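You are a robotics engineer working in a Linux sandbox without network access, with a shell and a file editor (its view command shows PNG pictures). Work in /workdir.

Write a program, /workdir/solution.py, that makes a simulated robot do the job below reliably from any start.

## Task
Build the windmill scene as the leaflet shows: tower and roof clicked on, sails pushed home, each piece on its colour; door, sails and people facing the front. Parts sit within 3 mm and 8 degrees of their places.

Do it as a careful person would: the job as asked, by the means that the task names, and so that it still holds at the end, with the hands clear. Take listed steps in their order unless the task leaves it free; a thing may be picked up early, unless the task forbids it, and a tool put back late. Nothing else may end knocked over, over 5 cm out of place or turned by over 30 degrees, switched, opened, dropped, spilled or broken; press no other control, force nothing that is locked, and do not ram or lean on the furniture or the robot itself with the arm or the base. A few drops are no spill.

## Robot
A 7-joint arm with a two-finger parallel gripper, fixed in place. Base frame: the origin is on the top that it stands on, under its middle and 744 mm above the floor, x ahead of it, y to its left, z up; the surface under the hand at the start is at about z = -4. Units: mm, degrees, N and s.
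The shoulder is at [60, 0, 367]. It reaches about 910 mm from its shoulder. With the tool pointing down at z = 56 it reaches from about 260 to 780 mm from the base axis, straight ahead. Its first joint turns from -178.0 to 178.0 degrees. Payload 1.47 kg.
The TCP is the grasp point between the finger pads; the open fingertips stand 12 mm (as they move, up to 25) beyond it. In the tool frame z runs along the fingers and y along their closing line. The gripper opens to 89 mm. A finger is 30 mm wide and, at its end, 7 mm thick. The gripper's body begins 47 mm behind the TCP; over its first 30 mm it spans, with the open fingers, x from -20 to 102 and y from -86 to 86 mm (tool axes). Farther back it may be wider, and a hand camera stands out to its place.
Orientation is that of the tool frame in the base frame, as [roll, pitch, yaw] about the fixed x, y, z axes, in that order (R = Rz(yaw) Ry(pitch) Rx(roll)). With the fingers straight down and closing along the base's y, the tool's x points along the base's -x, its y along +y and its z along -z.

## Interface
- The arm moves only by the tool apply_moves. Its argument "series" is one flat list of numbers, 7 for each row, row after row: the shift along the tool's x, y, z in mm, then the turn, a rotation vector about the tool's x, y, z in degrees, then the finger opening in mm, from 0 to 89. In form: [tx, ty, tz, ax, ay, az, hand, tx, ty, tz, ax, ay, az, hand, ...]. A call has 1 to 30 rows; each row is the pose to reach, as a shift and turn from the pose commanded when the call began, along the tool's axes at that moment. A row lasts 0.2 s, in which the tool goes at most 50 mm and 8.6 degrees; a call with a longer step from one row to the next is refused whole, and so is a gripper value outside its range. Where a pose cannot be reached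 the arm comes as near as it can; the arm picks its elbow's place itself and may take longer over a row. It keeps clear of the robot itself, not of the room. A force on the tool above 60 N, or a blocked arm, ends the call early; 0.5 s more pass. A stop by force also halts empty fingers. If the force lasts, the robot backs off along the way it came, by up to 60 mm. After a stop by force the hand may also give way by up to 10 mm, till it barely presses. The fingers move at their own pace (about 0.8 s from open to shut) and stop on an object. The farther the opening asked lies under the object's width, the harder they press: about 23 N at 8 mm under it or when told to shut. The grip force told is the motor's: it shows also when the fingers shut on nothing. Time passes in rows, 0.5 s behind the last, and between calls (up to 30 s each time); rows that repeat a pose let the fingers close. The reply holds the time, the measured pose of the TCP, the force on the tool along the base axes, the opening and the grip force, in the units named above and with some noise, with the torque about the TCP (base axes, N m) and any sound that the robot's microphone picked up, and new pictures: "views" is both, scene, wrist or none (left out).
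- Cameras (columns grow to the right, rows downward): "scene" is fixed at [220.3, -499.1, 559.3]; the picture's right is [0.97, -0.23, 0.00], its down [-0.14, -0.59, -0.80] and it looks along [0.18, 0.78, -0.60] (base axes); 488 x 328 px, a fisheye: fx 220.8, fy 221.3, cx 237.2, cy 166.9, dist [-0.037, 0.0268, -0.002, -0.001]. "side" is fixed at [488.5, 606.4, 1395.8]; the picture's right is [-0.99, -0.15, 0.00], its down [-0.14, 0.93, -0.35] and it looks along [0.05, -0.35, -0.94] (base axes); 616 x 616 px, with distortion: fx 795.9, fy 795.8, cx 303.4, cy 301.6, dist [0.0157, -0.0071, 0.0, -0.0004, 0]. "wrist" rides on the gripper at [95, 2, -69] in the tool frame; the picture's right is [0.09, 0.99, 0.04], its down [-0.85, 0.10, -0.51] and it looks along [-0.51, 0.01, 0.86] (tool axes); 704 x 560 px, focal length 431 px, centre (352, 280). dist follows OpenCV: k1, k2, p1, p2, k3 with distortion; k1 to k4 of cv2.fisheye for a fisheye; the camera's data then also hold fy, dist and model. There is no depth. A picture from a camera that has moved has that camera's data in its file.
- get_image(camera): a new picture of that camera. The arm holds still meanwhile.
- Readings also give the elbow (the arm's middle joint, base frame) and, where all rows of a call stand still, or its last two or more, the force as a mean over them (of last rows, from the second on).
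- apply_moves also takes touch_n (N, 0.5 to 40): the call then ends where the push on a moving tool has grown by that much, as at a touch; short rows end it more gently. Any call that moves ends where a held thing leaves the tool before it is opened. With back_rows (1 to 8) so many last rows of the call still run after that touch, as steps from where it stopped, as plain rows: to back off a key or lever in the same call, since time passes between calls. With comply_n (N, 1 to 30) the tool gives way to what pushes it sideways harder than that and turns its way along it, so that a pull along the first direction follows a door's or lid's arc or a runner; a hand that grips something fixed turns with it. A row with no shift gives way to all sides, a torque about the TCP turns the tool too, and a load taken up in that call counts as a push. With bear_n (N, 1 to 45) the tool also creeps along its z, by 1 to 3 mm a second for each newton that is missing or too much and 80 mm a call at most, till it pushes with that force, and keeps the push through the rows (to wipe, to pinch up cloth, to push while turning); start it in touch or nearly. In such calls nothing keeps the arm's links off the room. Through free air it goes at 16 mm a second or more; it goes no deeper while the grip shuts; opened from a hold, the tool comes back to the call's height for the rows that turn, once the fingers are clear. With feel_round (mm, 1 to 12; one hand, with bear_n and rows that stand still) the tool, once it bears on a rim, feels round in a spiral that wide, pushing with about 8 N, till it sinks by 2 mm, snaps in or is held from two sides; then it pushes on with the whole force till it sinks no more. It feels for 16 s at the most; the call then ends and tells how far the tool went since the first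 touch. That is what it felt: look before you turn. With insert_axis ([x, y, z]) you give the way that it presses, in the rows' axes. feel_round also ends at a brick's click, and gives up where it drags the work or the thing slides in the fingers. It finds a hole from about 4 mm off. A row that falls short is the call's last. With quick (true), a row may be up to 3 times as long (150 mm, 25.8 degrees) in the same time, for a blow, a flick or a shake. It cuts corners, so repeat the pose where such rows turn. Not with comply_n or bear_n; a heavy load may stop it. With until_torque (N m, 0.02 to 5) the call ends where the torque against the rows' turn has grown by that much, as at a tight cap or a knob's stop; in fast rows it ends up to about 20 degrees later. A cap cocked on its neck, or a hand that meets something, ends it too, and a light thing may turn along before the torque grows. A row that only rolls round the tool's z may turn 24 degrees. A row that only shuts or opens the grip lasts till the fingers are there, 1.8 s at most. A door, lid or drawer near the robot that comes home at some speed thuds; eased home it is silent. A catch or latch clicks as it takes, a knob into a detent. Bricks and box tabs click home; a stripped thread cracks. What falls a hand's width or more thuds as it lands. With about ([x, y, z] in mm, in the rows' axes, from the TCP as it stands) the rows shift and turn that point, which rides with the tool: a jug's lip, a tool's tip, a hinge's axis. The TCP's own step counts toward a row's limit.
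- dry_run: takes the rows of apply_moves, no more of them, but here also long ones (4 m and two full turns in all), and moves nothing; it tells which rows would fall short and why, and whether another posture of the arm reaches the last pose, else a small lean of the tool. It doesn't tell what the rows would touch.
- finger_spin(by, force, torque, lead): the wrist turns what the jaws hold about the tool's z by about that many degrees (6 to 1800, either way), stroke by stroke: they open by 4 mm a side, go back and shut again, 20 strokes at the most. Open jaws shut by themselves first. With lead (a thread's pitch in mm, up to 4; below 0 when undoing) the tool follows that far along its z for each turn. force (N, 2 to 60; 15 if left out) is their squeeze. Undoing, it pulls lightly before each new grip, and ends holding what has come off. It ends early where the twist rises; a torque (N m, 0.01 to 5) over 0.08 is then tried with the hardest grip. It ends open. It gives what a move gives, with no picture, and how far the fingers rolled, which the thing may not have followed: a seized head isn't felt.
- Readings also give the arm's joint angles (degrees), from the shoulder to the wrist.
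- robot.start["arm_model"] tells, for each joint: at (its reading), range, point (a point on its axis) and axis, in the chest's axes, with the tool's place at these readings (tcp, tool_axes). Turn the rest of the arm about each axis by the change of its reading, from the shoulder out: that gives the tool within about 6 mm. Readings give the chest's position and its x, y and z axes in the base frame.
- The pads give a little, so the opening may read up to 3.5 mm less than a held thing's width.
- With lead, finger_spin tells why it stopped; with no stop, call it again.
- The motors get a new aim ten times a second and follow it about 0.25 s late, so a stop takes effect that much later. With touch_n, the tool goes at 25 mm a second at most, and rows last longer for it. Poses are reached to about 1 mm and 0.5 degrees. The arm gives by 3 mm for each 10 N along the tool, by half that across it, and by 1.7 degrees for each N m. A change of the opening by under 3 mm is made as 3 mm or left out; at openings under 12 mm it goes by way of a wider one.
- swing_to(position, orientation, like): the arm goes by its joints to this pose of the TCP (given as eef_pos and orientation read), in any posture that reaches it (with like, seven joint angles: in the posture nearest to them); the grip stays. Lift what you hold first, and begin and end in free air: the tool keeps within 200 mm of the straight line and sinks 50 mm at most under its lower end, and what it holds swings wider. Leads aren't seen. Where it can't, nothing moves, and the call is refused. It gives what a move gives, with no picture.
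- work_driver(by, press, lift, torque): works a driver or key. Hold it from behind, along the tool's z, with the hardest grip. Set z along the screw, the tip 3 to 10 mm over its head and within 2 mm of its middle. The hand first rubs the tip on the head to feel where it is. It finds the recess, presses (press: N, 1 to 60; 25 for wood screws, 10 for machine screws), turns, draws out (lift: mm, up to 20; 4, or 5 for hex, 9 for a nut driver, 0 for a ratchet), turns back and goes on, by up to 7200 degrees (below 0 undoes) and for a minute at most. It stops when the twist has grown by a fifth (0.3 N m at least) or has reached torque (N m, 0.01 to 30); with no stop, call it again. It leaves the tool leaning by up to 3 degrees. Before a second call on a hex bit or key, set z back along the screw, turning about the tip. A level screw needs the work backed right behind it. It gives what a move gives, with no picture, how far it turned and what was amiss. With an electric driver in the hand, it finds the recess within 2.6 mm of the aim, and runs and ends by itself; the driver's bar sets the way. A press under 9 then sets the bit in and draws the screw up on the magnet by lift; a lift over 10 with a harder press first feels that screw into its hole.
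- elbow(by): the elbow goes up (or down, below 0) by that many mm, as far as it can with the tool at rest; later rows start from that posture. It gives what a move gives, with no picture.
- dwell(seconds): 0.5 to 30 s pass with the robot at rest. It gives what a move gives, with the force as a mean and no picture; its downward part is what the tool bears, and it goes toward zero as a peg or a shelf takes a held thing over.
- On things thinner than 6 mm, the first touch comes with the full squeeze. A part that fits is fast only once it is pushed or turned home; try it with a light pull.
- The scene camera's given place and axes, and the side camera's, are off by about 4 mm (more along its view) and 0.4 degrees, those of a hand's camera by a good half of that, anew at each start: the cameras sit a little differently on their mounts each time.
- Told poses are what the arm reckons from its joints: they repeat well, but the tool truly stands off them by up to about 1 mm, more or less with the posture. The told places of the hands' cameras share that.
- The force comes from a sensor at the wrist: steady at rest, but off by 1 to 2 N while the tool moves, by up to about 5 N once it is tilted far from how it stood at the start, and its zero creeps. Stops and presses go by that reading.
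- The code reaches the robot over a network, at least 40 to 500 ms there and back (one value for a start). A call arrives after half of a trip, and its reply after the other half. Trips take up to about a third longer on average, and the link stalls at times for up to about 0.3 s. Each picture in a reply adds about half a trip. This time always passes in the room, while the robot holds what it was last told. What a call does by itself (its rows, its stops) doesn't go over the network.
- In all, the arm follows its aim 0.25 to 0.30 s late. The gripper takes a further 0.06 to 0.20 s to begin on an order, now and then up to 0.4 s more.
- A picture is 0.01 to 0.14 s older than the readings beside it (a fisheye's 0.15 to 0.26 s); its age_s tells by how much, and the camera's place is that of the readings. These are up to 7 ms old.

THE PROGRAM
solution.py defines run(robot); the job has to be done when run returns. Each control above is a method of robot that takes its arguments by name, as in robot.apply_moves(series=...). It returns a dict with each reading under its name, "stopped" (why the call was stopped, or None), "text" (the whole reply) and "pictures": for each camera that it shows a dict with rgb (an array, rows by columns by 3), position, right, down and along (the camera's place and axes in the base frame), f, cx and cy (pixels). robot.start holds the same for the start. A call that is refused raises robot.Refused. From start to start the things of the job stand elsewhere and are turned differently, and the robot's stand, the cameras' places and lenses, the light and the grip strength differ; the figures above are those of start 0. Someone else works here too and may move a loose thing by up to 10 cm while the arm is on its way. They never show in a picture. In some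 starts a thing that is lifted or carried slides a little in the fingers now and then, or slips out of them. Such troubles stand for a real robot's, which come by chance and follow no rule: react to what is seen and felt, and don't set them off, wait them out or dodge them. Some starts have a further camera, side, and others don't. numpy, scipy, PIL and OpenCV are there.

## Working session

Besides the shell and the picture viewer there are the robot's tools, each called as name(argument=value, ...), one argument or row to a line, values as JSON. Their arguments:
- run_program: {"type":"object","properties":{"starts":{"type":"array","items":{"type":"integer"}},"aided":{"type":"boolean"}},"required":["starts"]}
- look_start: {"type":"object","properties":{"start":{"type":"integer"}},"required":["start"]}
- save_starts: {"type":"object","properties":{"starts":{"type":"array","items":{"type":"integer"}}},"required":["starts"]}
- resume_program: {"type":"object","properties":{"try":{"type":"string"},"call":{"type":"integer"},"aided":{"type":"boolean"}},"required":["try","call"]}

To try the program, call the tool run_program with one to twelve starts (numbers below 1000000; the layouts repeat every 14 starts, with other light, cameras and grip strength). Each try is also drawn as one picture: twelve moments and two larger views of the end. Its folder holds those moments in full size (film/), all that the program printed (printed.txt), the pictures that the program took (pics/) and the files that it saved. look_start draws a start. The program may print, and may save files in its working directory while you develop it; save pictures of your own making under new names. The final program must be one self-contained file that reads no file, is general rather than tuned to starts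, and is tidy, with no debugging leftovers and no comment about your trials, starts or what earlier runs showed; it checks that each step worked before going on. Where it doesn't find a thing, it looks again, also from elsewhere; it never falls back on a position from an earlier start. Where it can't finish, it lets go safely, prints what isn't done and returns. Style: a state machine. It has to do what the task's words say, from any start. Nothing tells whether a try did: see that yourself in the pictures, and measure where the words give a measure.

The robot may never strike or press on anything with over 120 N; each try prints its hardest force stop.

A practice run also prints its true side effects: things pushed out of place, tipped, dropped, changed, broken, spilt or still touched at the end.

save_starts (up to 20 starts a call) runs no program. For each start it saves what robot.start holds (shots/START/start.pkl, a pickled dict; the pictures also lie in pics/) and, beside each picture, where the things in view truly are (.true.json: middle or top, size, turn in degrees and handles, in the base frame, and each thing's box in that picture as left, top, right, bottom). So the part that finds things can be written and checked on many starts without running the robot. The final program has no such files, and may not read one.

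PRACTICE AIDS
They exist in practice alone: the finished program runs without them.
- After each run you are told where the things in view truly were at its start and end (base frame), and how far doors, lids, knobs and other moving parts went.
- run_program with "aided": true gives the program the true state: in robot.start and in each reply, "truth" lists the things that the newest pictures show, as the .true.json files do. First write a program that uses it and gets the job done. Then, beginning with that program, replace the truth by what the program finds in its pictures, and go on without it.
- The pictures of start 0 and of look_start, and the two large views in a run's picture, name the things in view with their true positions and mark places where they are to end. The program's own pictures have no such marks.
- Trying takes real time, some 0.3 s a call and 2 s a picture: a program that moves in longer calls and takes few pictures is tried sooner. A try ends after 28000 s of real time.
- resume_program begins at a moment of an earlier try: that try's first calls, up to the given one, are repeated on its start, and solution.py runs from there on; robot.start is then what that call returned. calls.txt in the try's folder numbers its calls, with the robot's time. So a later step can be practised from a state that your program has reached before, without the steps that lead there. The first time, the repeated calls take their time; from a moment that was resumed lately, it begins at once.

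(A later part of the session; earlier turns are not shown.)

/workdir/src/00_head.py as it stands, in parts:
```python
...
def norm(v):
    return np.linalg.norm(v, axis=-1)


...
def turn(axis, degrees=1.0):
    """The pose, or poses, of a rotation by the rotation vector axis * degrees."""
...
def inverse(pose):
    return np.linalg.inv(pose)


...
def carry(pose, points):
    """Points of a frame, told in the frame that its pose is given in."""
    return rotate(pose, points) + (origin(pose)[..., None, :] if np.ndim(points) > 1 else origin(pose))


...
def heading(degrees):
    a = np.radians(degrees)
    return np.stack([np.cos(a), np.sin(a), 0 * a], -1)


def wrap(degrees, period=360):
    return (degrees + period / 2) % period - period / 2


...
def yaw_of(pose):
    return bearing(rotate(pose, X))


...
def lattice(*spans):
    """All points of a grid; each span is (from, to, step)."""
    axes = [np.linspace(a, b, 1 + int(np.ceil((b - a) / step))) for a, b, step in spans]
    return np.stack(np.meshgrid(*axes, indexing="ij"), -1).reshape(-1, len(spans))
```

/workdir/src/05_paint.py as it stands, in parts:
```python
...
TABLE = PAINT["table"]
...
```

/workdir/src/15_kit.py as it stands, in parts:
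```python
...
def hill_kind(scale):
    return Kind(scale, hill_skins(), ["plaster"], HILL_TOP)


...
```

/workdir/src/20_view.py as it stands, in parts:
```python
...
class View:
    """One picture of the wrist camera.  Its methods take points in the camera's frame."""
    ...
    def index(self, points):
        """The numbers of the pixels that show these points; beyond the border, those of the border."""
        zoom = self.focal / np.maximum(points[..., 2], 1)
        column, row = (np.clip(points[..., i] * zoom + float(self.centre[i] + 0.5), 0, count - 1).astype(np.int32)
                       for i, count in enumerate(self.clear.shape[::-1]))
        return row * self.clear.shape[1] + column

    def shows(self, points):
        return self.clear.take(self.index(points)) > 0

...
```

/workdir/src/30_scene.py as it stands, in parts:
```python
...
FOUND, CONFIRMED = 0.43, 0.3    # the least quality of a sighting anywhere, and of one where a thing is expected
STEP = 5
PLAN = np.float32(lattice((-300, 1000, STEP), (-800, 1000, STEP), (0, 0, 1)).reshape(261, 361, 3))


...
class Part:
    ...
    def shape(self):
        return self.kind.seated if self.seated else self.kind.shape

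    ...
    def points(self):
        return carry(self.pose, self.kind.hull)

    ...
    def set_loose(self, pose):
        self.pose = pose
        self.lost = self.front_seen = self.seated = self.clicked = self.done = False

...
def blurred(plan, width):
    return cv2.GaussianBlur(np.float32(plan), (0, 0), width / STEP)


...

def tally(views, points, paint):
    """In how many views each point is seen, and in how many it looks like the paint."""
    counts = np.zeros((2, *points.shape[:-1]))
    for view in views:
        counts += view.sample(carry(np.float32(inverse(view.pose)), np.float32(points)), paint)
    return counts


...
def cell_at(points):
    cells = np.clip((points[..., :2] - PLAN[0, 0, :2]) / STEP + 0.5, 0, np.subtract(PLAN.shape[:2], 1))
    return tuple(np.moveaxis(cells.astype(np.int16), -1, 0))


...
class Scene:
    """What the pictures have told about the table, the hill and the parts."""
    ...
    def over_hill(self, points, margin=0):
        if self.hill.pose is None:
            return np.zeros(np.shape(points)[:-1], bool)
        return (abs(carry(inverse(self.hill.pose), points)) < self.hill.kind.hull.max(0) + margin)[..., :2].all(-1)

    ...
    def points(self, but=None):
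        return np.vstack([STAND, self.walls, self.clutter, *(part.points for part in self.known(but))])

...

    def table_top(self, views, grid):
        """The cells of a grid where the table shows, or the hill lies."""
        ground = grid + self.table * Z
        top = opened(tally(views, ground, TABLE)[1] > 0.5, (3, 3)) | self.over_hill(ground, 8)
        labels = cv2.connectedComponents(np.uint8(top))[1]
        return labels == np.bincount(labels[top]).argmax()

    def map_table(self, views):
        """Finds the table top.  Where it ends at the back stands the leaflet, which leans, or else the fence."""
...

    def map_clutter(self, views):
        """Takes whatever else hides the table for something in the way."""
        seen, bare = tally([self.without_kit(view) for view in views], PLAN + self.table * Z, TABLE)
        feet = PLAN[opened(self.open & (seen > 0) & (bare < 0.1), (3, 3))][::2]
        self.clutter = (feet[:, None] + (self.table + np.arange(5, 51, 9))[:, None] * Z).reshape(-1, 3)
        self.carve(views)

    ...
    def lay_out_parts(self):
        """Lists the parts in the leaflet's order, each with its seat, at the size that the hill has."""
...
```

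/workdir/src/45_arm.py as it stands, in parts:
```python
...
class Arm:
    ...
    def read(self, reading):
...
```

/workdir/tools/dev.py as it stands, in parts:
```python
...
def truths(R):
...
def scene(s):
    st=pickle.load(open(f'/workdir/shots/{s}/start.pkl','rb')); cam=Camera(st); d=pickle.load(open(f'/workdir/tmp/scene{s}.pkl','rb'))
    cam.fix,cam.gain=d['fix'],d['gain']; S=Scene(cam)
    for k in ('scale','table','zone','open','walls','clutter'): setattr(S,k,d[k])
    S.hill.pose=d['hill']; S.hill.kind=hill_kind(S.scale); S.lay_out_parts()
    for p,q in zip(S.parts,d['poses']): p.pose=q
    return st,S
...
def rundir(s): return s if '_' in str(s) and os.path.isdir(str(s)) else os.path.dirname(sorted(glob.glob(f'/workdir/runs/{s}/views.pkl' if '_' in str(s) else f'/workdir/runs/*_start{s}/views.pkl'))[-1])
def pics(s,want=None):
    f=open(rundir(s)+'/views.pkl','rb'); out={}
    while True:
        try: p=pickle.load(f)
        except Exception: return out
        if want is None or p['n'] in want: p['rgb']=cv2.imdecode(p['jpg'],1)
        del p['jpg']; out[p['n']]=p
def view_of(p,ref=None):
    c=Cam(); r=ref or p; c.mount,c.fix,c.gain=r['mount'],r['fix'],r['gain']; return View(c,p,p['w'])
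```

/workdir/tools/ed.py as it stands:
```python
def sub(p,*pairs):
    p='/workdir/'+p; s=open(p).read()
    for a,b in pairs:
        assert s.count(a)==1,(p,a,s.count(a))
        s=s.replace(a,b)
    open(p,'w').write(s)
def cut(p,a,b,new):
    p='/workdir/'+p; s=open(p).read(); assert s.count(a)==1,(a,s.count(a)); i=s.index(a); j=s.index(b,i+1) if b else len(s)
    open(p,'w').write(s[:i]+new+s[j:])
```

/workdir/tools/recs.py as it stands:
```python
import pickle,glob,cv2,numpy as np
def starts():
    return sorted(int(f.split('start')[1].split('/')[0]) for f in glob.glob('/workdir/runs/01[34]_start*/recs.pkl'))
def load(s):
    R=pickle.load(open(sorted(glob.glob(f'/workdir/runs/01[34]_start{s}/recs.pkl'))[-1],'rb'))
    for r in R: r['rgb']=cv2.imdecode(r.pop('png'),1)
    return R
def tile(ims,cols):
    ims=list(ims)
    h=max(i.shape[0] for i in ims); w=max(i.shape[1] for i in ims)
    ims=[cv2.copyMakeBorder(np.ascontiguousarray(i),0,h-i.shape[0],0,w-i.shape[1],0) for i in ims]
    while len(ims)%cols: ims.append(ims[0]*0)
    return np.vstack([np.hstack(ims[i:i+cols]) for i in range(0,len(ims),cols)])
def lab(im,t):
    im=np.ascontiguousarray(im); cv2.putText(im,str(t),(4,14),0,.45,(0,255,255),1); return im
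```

```bash
cd /workdir && grep -n -B12 -A3 "passed its limit" runs/017_start47/log.txt | grep -v SETBACK | cut -c1-190 | head -110; grep -n "" runs/017_start47/calls.txt | sed -n 1,3p | cut -c1-300; ls runs/017_start47 runs/017_start47/film
```

```text
99-== CHECK tower call 124 t 152 cpu 20
100-  pic 30 call 127 [660.2 310.9 185.9] az 40 el 32
101-  pic 31 call 129 [423.  350.9 185.8] az 120 el 32
102-   refit hill 2 q 0.68 [ 0.3  0.3 -0.4] [0. 0. 0.]  ERR [-0.5  0.2  1.4] yaw -0.0 tilt 0.0/0
103-   measure_seated tower 2 q 0.46 [ 0.1 -0.2 -1.1] [ 0.1  0.1 -0.4]  ERR [ 0.3 -0.4  0.5] yaw 0.4 tilt 0.1/0
104-   SITS tower True [ 0.1 -0.3  1.1] [0.1 0.1 0.5]
105-== INSPECT roof call 129 t 156 cpu 20
106-  pic 32 call 133 [582.4 634.4 132.4] az 140 el 32
107-   LOST roof watch
109-== RECOVER roof call 133 t 160 cpu 21
110-== SEARCH roof call 133 t 160 cpu 21
111:    136 swing_to [0 0 0 0 0 0 0] at [685.8, -200.6, 364.3] F [-5.6, 1.0, 0.5] w 89.2 the force on the tool passed its limit at 79 N (the readings are from after the stop); the commanded 
112-    posture [ -4.   20.7 -10.5  92.8 -20.5  46.8  -9.8] [-47.4   2.4  -6.  109.4 -10.4  52.9  -6.9]
114-== RECOVER roof call 136 t 163 cpu 21
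115-== SEARCH roof call 136 t 163 cpu 21
116:    137 swing_to [0 0 0 0 0 0 0] at [622.0, -265.0, 372.1] F [-1.0, 0.8, -0.3] w 88.8 the force on the tool passed its limit at 89 N (the readings are from after the stop); the commanded
117-    posture [-14.2  12.5  -7.  102.8 -23.2  44.1  -6.9] [-54.1  -1.1  -5.3 113.1 -10.2  53.1  -4.9]
119-== RECOVER roof call 137 t 164 cpu 21
120-== SEARCH roof call 137 t 164 cpu 21
121:    138 swing_to [0 0 0 0 0 0 0] at [561.5, -318.6, 378.8] F [-0.8, -0.7, 0.4] w 88.4 the force on the tool passed its limit at 74 N (the readings are from after the stop); the commanded
122-    posture [-18.3   6.5 -10.3 109.7 -21.9  42.   -6.8] [-56.7  -5.2  -3.5 118.1 -11.6  51.8  -3.5]
124-== RECOVER roof call 138 t 164 cpu 21
125-== SEARCH roof call 138 t 164 cpu 21
126-  pic 33 call 141 [-130.1 -438.9  464.7] az -108 el 65
--
133-  pic 40 call 155 [348.3 272.8 449.1] az -94 el 55
134-    posture [ 41.8  -1.7 -20.8 110.   -0.5  71.6 150.1] [ 20.9  -1.5   0.  110.   -0.   71.5 150. ]
135-  pic 41 call 157 [446.5  91.9 449.4] az -124 el 55
136-  pic 42 call 159 [ 441.1 -112.7  449.5] az -154 el 55
137-    posture [-20.3  -1.4 -18.7 109.6  -0.4  71.9 150.2] [-39.1  -1.5   0.  110.   -0.   71.5 150. ]
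138-  pic 43 call 161 [ 333.9 -288.5  450.1] az 176 el 55
139-  pic 44 call 163 [ 153.1 -386.7  449.5] az 146 el 55
140-    posture [-80.3  -1.7 -18.7 110.   -0.5  71.5 150.4] [-99.1  -1.5   0.  110.   -0.   71.5 150. ]
141-  pic 45 call 165 [ -52.9 -381.1  449.5] az 116 el 55
142-  pic 46 call 167 [-228.3 -273.6  449.9] az 86 el 55
143-   search roof 14 True [0.73, 0.46, 0.37, 0.29, 0.0] [632.9 537.8  35.4]  ERR [-0.1 -1.2  1. ] yaw 177.5 tilt 0.0/0
144-== INSPECT roof call 167 t 192 cpu 23
145:    169 swing_to [0 0 0 0 0 0 0] at [374.4, -479.3, 369.3] F [-2.9, 6.0, -0.2] w 88.1 the force on the tool passed its limit at 282 N (the readings are from after the stop); the commande
146-    posture [-57.7  13.9  -2.8  94.5  10.8  65.9  85.4] [-24.   23.9   5.8  84.1  16.5  62.9  46.4]
148-== RECOVER roof call 169 t 194 cpu 23
149-== INSPECT roof call 169 t 194 cpu 23
150:    170 swing_to [0 0 0 0 0 0 0] at [394.0, -467.2, 370.1] F [-2.2, 1.9, -0.8] w 88.4 the force on the tool passed its limit at 97 N (the readings are from after the stop); the commanded
151-    posture [-56.    9.8  -3.1 101.9  16.1  57.3  79.1] [-17.5  25.3   5.9  82.8  17.8  62.2  40. ]
153-== RECOVER roof call 170 t 195 cpu 24
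154-== INSPECT roof call 170 t 195 cpu 24
155:    171 swing_to [0 0 0 0 0 0 0] at [394.4, -467.3, 368.0] F [0.1, -0.1, 0.1] w 88.8 the force on the tool passed its limit at 60 N (the readings are from after the stop); the commanded 
156-    posture [-55.8  10.4  -3.3 101.1  15.7  58.3  76.4] [-16.6  23.2   5.7  86.5  20.5  57.9  36.9]
158-== RECOVER roof call 171 t 196 cpu 24
159-== INSPECT left cypress call 171 t 196 cpu 24
160-  pic 47 call 174 [ 422.2 -245.6  139.2] az -80 el 32
1:1 1.7 s apply_moves
2:2 3.5 s swing_to
3:3 5.1 s swing_to
runs/017_start47:
calls.txt
film
film.png
log.txt
pics
printed.txt
solution.py
views.pkl

runs/017_start47/film:
00_0s.png
01_44s.png
02_66s.png
03_101s.png
04_143s.png
05_179s.png
06_251s.png
07_312s.png
08_430s.png
09_592s.png
10_658s.png
11_762s.png
```

View /workdir/runs/017_start47/film.png

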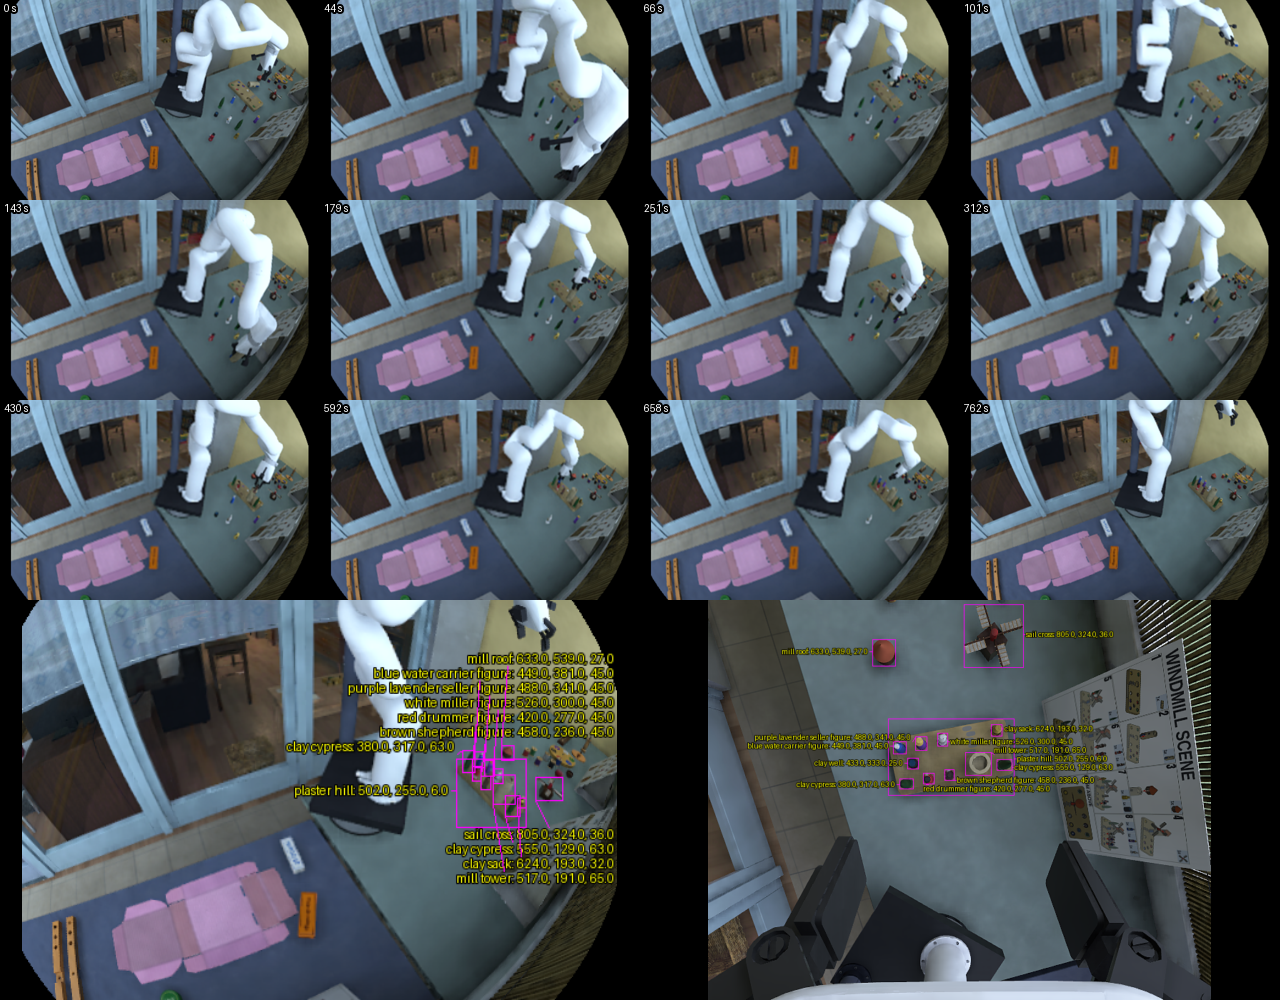

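```bash
cd /workdir && cat >> tools/dev.py <<'EOF'
def survey_of(s):
    log=open(rundir(s)+'/log.txt').read().split('   hill ')[0]; n=log.count('  pic ')
    P=pics(s,range(n+7)); ref=P[n]; V=[view_of(P[i],ref) for i in range(n)]; c=V[0].camera
    S=Scene(c); S.scale,S.table=ref['scale'],ref['table']; S.hill.kind=hill_kind(S.scale); S.hill.set_loose(ref['poses']['hill'][0]); S.lay_out_parts()
    for v in V: v.camera=c
    for p in S.parts:
        if p.name in ref['poses']: p.set_loose(ref['poses'][p.name][0])
    return P,V,S
def plan_image(S,V,extra=None):
    g=PLAN+S.table*Z; acc=np.zeros(PLAN.shape); cnt=np.zeros(PLAN.shape[:2])
    for v in V:
        q=carry(inverse(v.pose),g); ok=v.shows(q); acc[ok]+=v.rgb.reshape(-1,3)[v.index(q[ok])]*v.camera.gain; cnt+=ok
    im=(255*np.clip(acc/np.maximum(cnt,1)[...,None]/255,0,1)**.7)[...,::-1].astype(np.uint8)
    pts=S.points() if extra is None else extra; pts=pts[np.argsort(pts[:,2])]
    im[cell_at(pts)]=cv2.applyColorMap(np.uint8(np.clip(pts[:,2]/1.6,0,255))[:,None],cv2.COLORMAP_JET)[:,0]
    return np.ascontiguousarray(im[::-1,::-1])
EOF
cat > tools/t14.py <<'EOF'
from dev import *
ims=[]
for s in sys.argv[1:]:
    P,V,S=survey_of(s); S.map_table(V); S.map_clutter(V); ims.append(lab(cv2.resize(plan_image(S,V),None,fx=1.4,fy=1.4),s+' n%d'%len(V)))
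cv2.imwrite('/workdir/tmp/a.png',tile(ims,3))
EOF
python tools/t14.py 42 43 44 45 46 47 48 49
```

```text
(no output)
```

View /workdir/tmp/a.png

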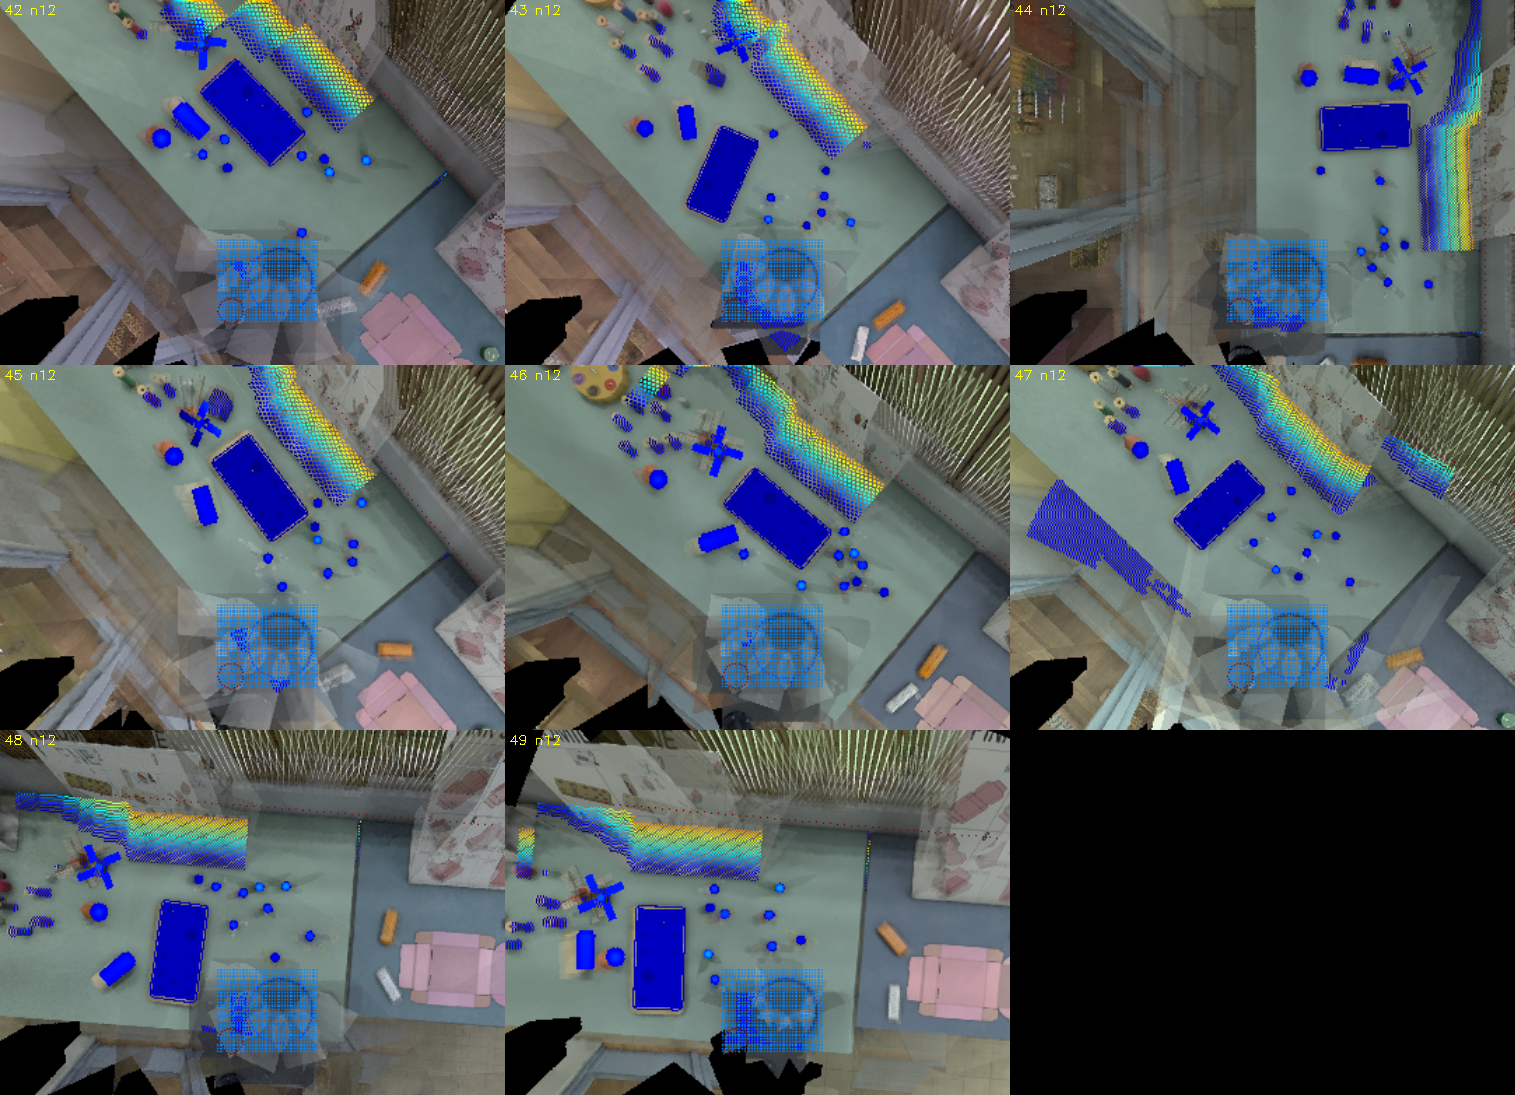

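```bash
cd /workdir && cat tools/recs.py | head -30; cat tools/t4.py; cat > tools/t15.py <<'EOF'
from dev import *
import json
for s in range(14):
    L=None; names=set()
    for k in (s,s+14,s+28):
        for f in glob.glob(f'/workdir/shots/{k}/pics/*.true.json'):
            d=json.load(open(f)); d=d if isinstance(d,list) else d.get('things',d)
            for t in d:
                if t['name']=='leaflet': L=t
    k=[k for k in starts() if k%14==s][0]
    T=truths(load(k)); Ls=[t for t in T if 'leaflet' in t['name']]
    st,S=scene(k)
    for L in Ls:
        b=heading(L['yaw']+90); print(s,k,L['yaw'],L['size'],'depth %.0f lane %.0f'%(b@L['centre'],heading(L['yaw']+180)@L['centre']),'edge %.0f'%np.median(S.walls[S.walls[:,2]>700]@b-15),'front %.0f'%(PLAN[S.zone]@b).min(),'scale %.2f'%S.scale,
          'maxdepth',[(p.name[:5],int(b@p.middle),int(heading(L['yaw']+180)@p.middle)) for p in sorted(S.parts,key=lambda p:-b@p.middle)[:2]])
EOF
python tools/t15.py
```

```text
import pickle,glob,cv2,numpy as np
def starts():
    return sorted(int(f.split('start')[1].split('/')[0]) for f in glob.glob('/workdir/runs/01[34]_start*/recs.pkl'))
def load(s):
    R=pickle.load(open(sorted(glob.glob(f'/workdir/runs/01[34]_start{s}/recs.pkl'))[-1],'rb'))
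    for r in R: r['rgb']=cv2.imdecode(r.pop('png'),1)
    return R
def tile(ims,cols):
    ims=list(ims)
    h=max(i.shape[0] for i in ims); w=max(i.shape[1] for i in ims)
    ims=[cv2.copyMakeBorder(np.ascontiguousarray(i),0,h-i.shape[0],0,w-i.shape[1],0) for i in ims]
    while len(ims)%cols: ims.append(ims[0]*0)
    return np.vstack([np.hstack(ims[i:i+cols]) for i in range(0,len(ims),cols)])
def lab(im,t):
    im=np.ascontiguousarray(im); cv2.putText(im,str(t),(4,14),0,.45,(0,255,255),1); return im
from dev import *
F=pickle.load(open('/workdir/tmp/truefit.pkl','rb')); ims=[]
for s in (list(map(int,sys.argv[1:])) or starts()):
    R=load(s); st=pickle.load(open(f'/workdir/shots/{s}/start.pkl','rb')); cam=Camera(st); t0=time.time(); T=truths(R)
    V=[View(cam,r,r['w']) for r in R if r['tag']=='survey']; cam.balance(V,np.array(st['eef_pos']))
    S=Scene(cam); S.hill.pose=S.find_hill(V); sc=0; H=F[s]['objs'][0][1];  su=S.measure_hill(V,[16,8,4,2]); H=F[s]['objs'][0][1]
    0 and print(s,'hill %.2f %.2f'%(sc,su),origin(S.hill.pose)-origin(H),'%.3f'%(S.scale-F[s]['sc']),origin(cam.fix)-origin(F[s]['fix']),'%.1fs'%(time.time()-t0))
    S.map_table(V); S.lay_out_parts(); line=''
    for p in S.parts:
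        p.pose,sc=S.search(p,V)
        if p.name=='sack' and sc<.4: print(S.blobs(p,V,22,7).round(),[t['centre'] for t in T if 'sack' in t['name']],[tone_of(v.rgb.reshape(-1,3)[v.index(carry(inverse(v.pose),np.array(t['centre'])))]*cam.gain) for t in T if 'sack' in t['name'] for v in showing(V,np.array(t['centre']))],TONES[PAINT['sacking']])
        d=min(norm((p.middle-t['centre'])[:2]) for t in T if kind_of(t['name'])==p.name.replace('left ','').replace('right ','')) if p.pose is not None else -1
        line+=' %s%.0f/%.0f%s'%(p.name[:2],100*sc,d,'!!' if d>18 or d<0 else '')
    S.map_clutter(V)
    print(s,line,'%.1fs'%(time.time()-t0),len(S.walls),len(S.clutter))
    im=np.zeros((261,361,3),np.uint8); im[S.zone]=(40,70,40); im[S.open]=(60,110,60)
    for pts,col in ((S.walls,(255,120,0)),(S.clutter,(0,0,255)),(np.vstack([p.points for p in S.known()]),(0,255,255))):
        pts=pts[np.argsort(pts[:,2])]; i=np.int32((pts[:,:2]+[300,800])/5+.5); ok=(i>=0).all(1)&(i<[261,361]).all(1); im[tuple(i[ok].T)]=(np.array(col)*(.4+.6*pts[ok,2:]/pts[:,2].max()))
    for t in T:
        if kind_of(t['name']) is None: b=cv2.boxPoints((t['centre'][:2],t['size'][:2],t['yaw'])); cv2.polylines(im,[np.int32((b[:,::-1]+[800,300])/5)],True,(255,255,255))
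    ims.append(lab(im[::-1,::-1],s))
cv2.imwrite('/workdir/tmp/a.png',tile(ims,4))
0 14 -138.0 [442.0, 203.0, 279.0] depth 604 lane 477 edge 705 front -101 scale 1.84 maxdepth [('left ', 513, 112), ('sheph', 471, 382)]
0 14 -138.0 [442.0, 203.0, 279.0] depth 581 lane -504 edge 705 front -101 scale 1.84 maxdepth [('left ', 513, 112), ('sheph', 471, 382)]Traceback (most recent call last):
  File "/workdir/tools/t15.py", line 15, in <module>
    'maxdepth',[(p.name[:5],int(b@p.middle),int(heading(L['yaw']+180)@p.middle)) for p in sorted(S.parts,key=lambda p:-b@p.middle)[:2]])
                                                                                          ~~~~~~^^^^^^^^^^^^^^^^^^^^^^^^^^^^^^^^^^
  File "/workdir/tools/t15.py", line 15, in <lambda>
    'maxdepth',[(p.name[:5],int(b@p.middle),int(heading(L['yaw']+180)@p.middle)) for p in sorted(S.parts,key=lambda p:-b@p.middle)[:2]])
                                                                                                                         ^^^^^^^^
  File "/workdir/src/30_scene.py", line 45, in middle
    return carry(self.pose, self.kind.middle)
  File "/workdir/src/00_head.py", line 67, in carry
    return rotate(pose, points) + (origin(pose)[..., None, :] if np.ndim(points) > 1 else origin(pose))
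           ~~~~~~^^^^^^^^^^^^^^
  File "/workdir/src/00_head.py", line 62, in rotate
    return vectors @ np.swapaxes(pose[..., :3, :3], -1, -2)
                                 ~~~~^^^^^^^^^^^^^
TypeError: 'NoneType' object is not subscriptable
```

```bash
cd /workdir && sed -i 's/sorted(S.parts,key/sorted([p for p in S.parts if p.pose is not None],key/' tools/t15.py && sed -i 's/for p,q in zip(S.parts,d\[.poses.\]): p.pose=q/for p,q in zip(S.parts,d["poses"]): p.set_loose(q)/' tools/dev.py && python tools/t15.py
```

```text
0 14 -138.0 [442.0, 203.0, 279.0] depth 604 lane 477 edge 705 front -101 scale 1.84 maxdepth [('left ', 513, 112), ('sheph', 471, 382)]
0 14 -138.0 [442.0, 203.0, 279.0] depth 581 lane -504 edge 705 front -101 scale 1.84 maxdepth [('left ', 513, 112), ('sheph', 471, 382)]
1 15 -137.0 [430.0, 197.0, 272.0] depth 514 lane 416 edge 620 front -177 scale 1.59 maxdepth [('mille', 543, 153), ('well', 373, 186)]
1 15 -137.0 [430.0, 197.0, 272.0] depth 495 lane -593 edge 620 front -177 scale 1.59 maxdepth [('mille', 543, 153), ('well', 373, 186)]
2 16 -178.0 [439.0, 201.0, 277.0] depth 573 lane 308 edge 680 front -126 scale 1.61 maxdepth [('drumm', 492, -28), ('sails', 442, 718)]
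3 17 -139.0 [436.0, 200.0, 276.0] depth 578 lane 457 edge 685 front -125 scale 1.80 maxdepth [('right', 553, 193), ('drumm', 435, 101)]
3 17 -140.0 [436.0, 200.0, 276.0] depth 555 lane -524 edge 685 front -123 scale 1.80 maxdepth [('right', 549, 202), ('drumm', 433, 109)]
4 18 -129.0 [410.0, 188.0, 259.0] depth 583 lane 289 edge 705 front -108 scale 1.84 maxdepth [('mille', 447, 93), ('right', 408, 18)]
5 19 -136.0 [427.0, 196.0, 269.0] depth 536 lane 422 edge 664 front -180 scale 1.59 maxdepth [('sack', 386, 170), ('laven', 384, 396)]
5 19 -134.0 [427.0, 196.0, 269.0] depth 546 lane -546 edge 665 front -146 scale 1.59 maxdepth [('laven', 398, 382), ('sack', 391, 157)]
5 19 -135.0 [427.0, 196.0, 269.0] depth 534 lane 474 edge 665 front -163 scale 1.59 maxdepth [('laven', 391, 389), ('sack', 389, 163)]
6 20 -94.0 [413.0, 189.0, 261.0] depth 589 lane 370 edge 700 front -96 scale 1.75 maxdepth [('sails', 462, 682), ('well', 445, 324)]
7 21 -94.0 [451.0, 207.0, 285.0] depth 560 lane 357 edge 665 front -139 scale 1.85 maxdepth [('right', 434, 50), ('mille', 414, 283)]
7 21 -95.0 [451.0, 207.0, 285.0] depth 543 lane -638 edge 665 front -138 scale 1.85 maxdepth [('right', 433, 58), ('mille', 409, 290)]
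8 22 -93.0 [410.0, 188.0, 259.0] depth 593 lane 286 edge 705 front -98 scale 1.65 maxdepth [('sails', 493, 624), ('mille', 422, 126)]
9 23 -130.0 [391.0, 180.0, 247.0] depth 545 lane 461 edge 665 front -156 scale 1.74 maxdepth [('left ', 520, 56), ('sheph', 432, 230)]
10 24 -133.0 [408.0, 187.0, 258.0] depth 511 lane 441 edge 645 front -196 scale 1.74 maxdepth [('sack', 529, 176), ('water', 432, 166)]
10 24 -133.0 [408.0, 187.0, 258.0] depth 522 lane -540 edge 645 front -196 scale 1.74 maxdepth [('sack', 529, 176), ('water', 432, 166)]
11 25 -87.0 [422.0, 193.0, 266.0] depth 579 lane 361 edge 810 front -120 scale 1.78 maxdepth [('left ', 448, 16), ('sails', 431, 726)]
12 26 -95.0 [443.0, 203.0, 280.0] depth 583 lane 443 edge 700 front -102 scale 1.67 maxdepth [('sheph', 541, 142), ('water', 434, 402)]
12 26 -95.0 [443.0, 203.0, 280.0] depth 573 lane -587 edge 700 front -102 scale 1.67 maxdepth [('sheph', 541, 142), ('water', 434, 402)]
13 27 -88.0 [433.0, 198.0, 273.0] depth 579 lane 316 edge 685 front -126 scale 1.82 maxdepth [('right', 480, 37), ('laven', 465, -40)]
```

```bash
cd /workdir && cat > /tmp/e.py <<'EOF'
import sys; sys.path.insert(0,'/workdir/tools')
from ed import *
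cut('src/30_scene.py','    def table_top(self','    def map_clutter','''    def bareness(self, views, grid):
        """Above zero where a grid lies on the table, below where it lies on something else; zero where it is not seen."""
        ground = grid + self.table * Z
        seen, bare = tally(views, ground, TABLE)
        return np.where(self.over_hill(ground, 15), 0.3, np.minimum((bare - 0.3 * seen) / (seen + 0.01), 0.3))

    def map_table(self, views):
        """Finds the table top, the leaflet that leans at its back, and the fence behind that."""
        fall = -np.stack(np.gradient(blurred(self.bareness(views, PLAN), 7)), -1)
        brink = (norm(fall) > 0.03) & (norm(PLAN) < 900)
        backs = heading(np.arange(360))
        votes = [np.histogram(PLAN[brink] @ back, 100, (300, 800), weights=fall[brink] @ back[:2])[0] for back in backs]
        frame = turn(Z, (np.maximum(votes, 0) ** 2).sum(1).argmax())
        bare, depths, lanes = self.bareness(views, carry(frame, PLAN)), PLAN[:, 0, 0], PLAN[0, :, 1]
        lengthwise = best_span(bare[abs(depths - 250) < 120].sum(0))
        bare[:, :lengthwise.start] = bare[:, lengthwise.stop:] = 0
        bands = cv2.blur(bare, (1, 9))
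        feet = [(row, bands[row - 5] - bands[row + 5] - bands[row + 14] - 0.15) for row in np.flatnonzero(abs(depths - 450) < 130)]
        foot, gains = max(feet, key=lambda foot: foot[1][best_span(foot[1], *LEAFLET_CELLS)].sum())
        leaflet = best_span(gains, *LEAFLET_CELLS)
        bare[foot:, leaflet] = 0
        front, foot = depths[best_span(bare.sum(1)).start], depths[foot]
        edge = depths[np.argmax((bare[:, abs(lanes) < 300].sum(1) < 0) & (depths > foot + 150))]
        (low, high), (first, last) = (lanes[span][[0, -1]] for span in (lengthwise, leaflet))
        face = lattice((0, 0, 1), (first - STEP, last + STEP, 10), (0, 300, 10))
        beside = lattice((front, edge, 30), (-700, 1000, 30), (100, 100, 1))
        beside = beside[(beside[:, 1] < low - 60) | (beside[:, 1] > high + 60)]
        beside[beside[:, 0] > foot, 2] = 290
        fence = lattice((edge + 15, edge + 15, 1), (-700, 900, 25), (0, 800, 25))
        self.walls = carry(frame, np.vstack([face + (foot + face[:, 2:] / np.sqrt(3)) * X, beside, fence])) + self.table * Z
        depth, lane, _ = np.moveaxis(carry(inverse(frame), PLAN), -1, 0)
        self.zone = (depth > front) & (depth < edge) & (lane > low) & (lane < high) & (abs(norm(PLAN) - 575) < 450)
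        self.open = self.zone & ((depth < foot) | (lane < first) | (lane > last))
        self.dbg = yaw_of(frame), front, foot, edge, low, high, first, last

''')
sub('src/30_scene.py',('def tally(','''def best_span(gains, shortest=1, longest=np.inf):
    """The slice of the gains that has the greatest sum."""
    sums = np.r_[0, np.cumsum(gains)]
    first, last = np.indices((len(sums), len(sums)))
    totals = np.where((last - first >= shortest) & (last - first <= longest), sums[last] - sums[first], -np.inf)
    return slice(*np.unravel_index(totals.argmax(), totals.shape))


def tally('''),('STEP = 5\n','STEP = 5\nLEAFLET_CELLS = (360 // STEP, 480 // STEP)\n'))
EOF
python /tmp/e.py; cat > tools/t16.py <<'EOF'
from dev import *
TR={}
for s in starts():
    R=load(s); L=[t for t in truths(R) if 'leaflet' in t['name']][0]; b=heading(L['yaw']+90); l=heading(L['yaw']+180)@L['centre']
    TR[s%14]=np.array([wrap(L['yaw']+90),b@L['centre']-L['size'][1]/2,l-L['size'][0]/2,l+L['size'][0]/2])
    if 'all' in sys.argv:
        st,S=scene(s); V=[View(S.camera,r,r['w']) for r in R if r['tag']=='survey']; t0=time.time(); S.map_table(V); d=np.array(S.dbg); print(s,d.round(),(d[[0,2,6,7]]-TR[s%14]).round(),d[3]-d[1],'%.1f'%(time.time()-t0))
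pickle.dump(TR,open('/workdir/tmp/leaf.pkl','wb'))
for s in sys.argv[1:]:
    if s=='all': continue
    P,V,S=survey_of(s); S.map_table(V); d=np.array(S.dbg); print(s,d.round(),(d[[0,2,6,7]]-TR[int(s)%14]).round(),d[3]-d[1])
EOF
python tools/t16.py all 42 43 44 45 46 47 48 49; python tools/t14.py 42 43 44 45 46 47
```

```text
14 [ -48.  -90.  505.  705. -105. 1000.  255.  730.] [-0.  2. -1. 32.] 795.0 0.3
15 [ -48. -180.  410.  620. -185. 1000.  210.  685.] [-1. -5.  9. 54.] 800.0 0.3
16 [ -88.  -95.  475.  680. -190. 1000.   90.  565.] [ 0.  2.  1. 37.] 775.0 0.3
17 [ -50. -105.  470.  680. -120. 1000.  250.  725.] [-1. -8. 11. 50.] 785.0 0.3
18 [-129. -300.  325.  480.  -70.  695.  180.  655.] [ -90. -164.   96.  161.] 780.0 0.3
19 [ -45. -145.  445.  660. -145. 1000.  200.  675.] [ 1.  7. -8. 40.] 805.0 0.3
20 [  -4.  -90.  495.  700. -225.  990.  165.  640.] [-0.  1.  2. 64.] 790.0 0.3
21 [  -4. -120.  455.  660. -245. 1000.  130.  605.] [-0. -2. -1. 23.] 780.0 0.3
22 [  -4.  -80.  495.  705. -295. 1000.   90.  555.] [-1. -4.  9. 64.] 785.0 0.3
23 [ -39. -130.  465.  665. -180. 1000.  260.  735.] [ 1. 10. -6. 78.] 795.0 0.3
24 [ -42. -160.  425.  640. -180.  980.  230.  705.] [ 1.  8. -7. 60.] 800.0 0.3
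25 [   3. -100.  485.  780. -255. 1000.  150.  625.] [ 0.  3. -0. 53.] 880.0 0.3
26 [  -5.  -95.  480.  700. -190. 1000.  225.  700.] [-0. -1.  3. 35.] 795.0 0.3
27 [ -87. -300.  325.  480. -115.  675.  125.  600.] [ -89. -155.   26.   68.] 780.0 0.3
30 [ -88.  -95.  475.  675. -195. 1000.   90.  565.] [ 0.  2.  1. 37.] 770.0 0.3
31 [ -50. -110.  470.  685. -125. 1000.  250.  725.] [-1. -8. 11. 50.] 795.0 0.3
42 [ -48.  -90.  505.  705. -100.  965.  260.  735.] [-0.  2.  4. 37.] 795.0
43 [ -48. -175.  410.  620. -185. 1000.  210.  685.] [-1. -5.  9. 54.] 795.0
44 [ -88. -100.  475.  675. -195. 1000.   90.  565.] [ 0.  2.  1. 37.] 775.0
45 [ -50. -110.  470.  680. -125. 1000.  250.  725.] [-1. -8. 11. 50.] 790.0
46 [-129. -300.  325.  480.  -85.  695.  220.  695.] [ -90. -164.  136.  201.] 780.0
47 [ -45. -145.  450.  730. -145. 1000.  200.  675.] [ 1. 12. -8. 40.] 875.0
48 [  -5.  -95.  490.  705. -225. 1000.  175.  650.] [-1. -4. 12. 74.] 800.0
49 [  -4. -120.  460.  660. -245. 1000.  130.  605.] [-0.  3. -1. 23.] 780.0
```

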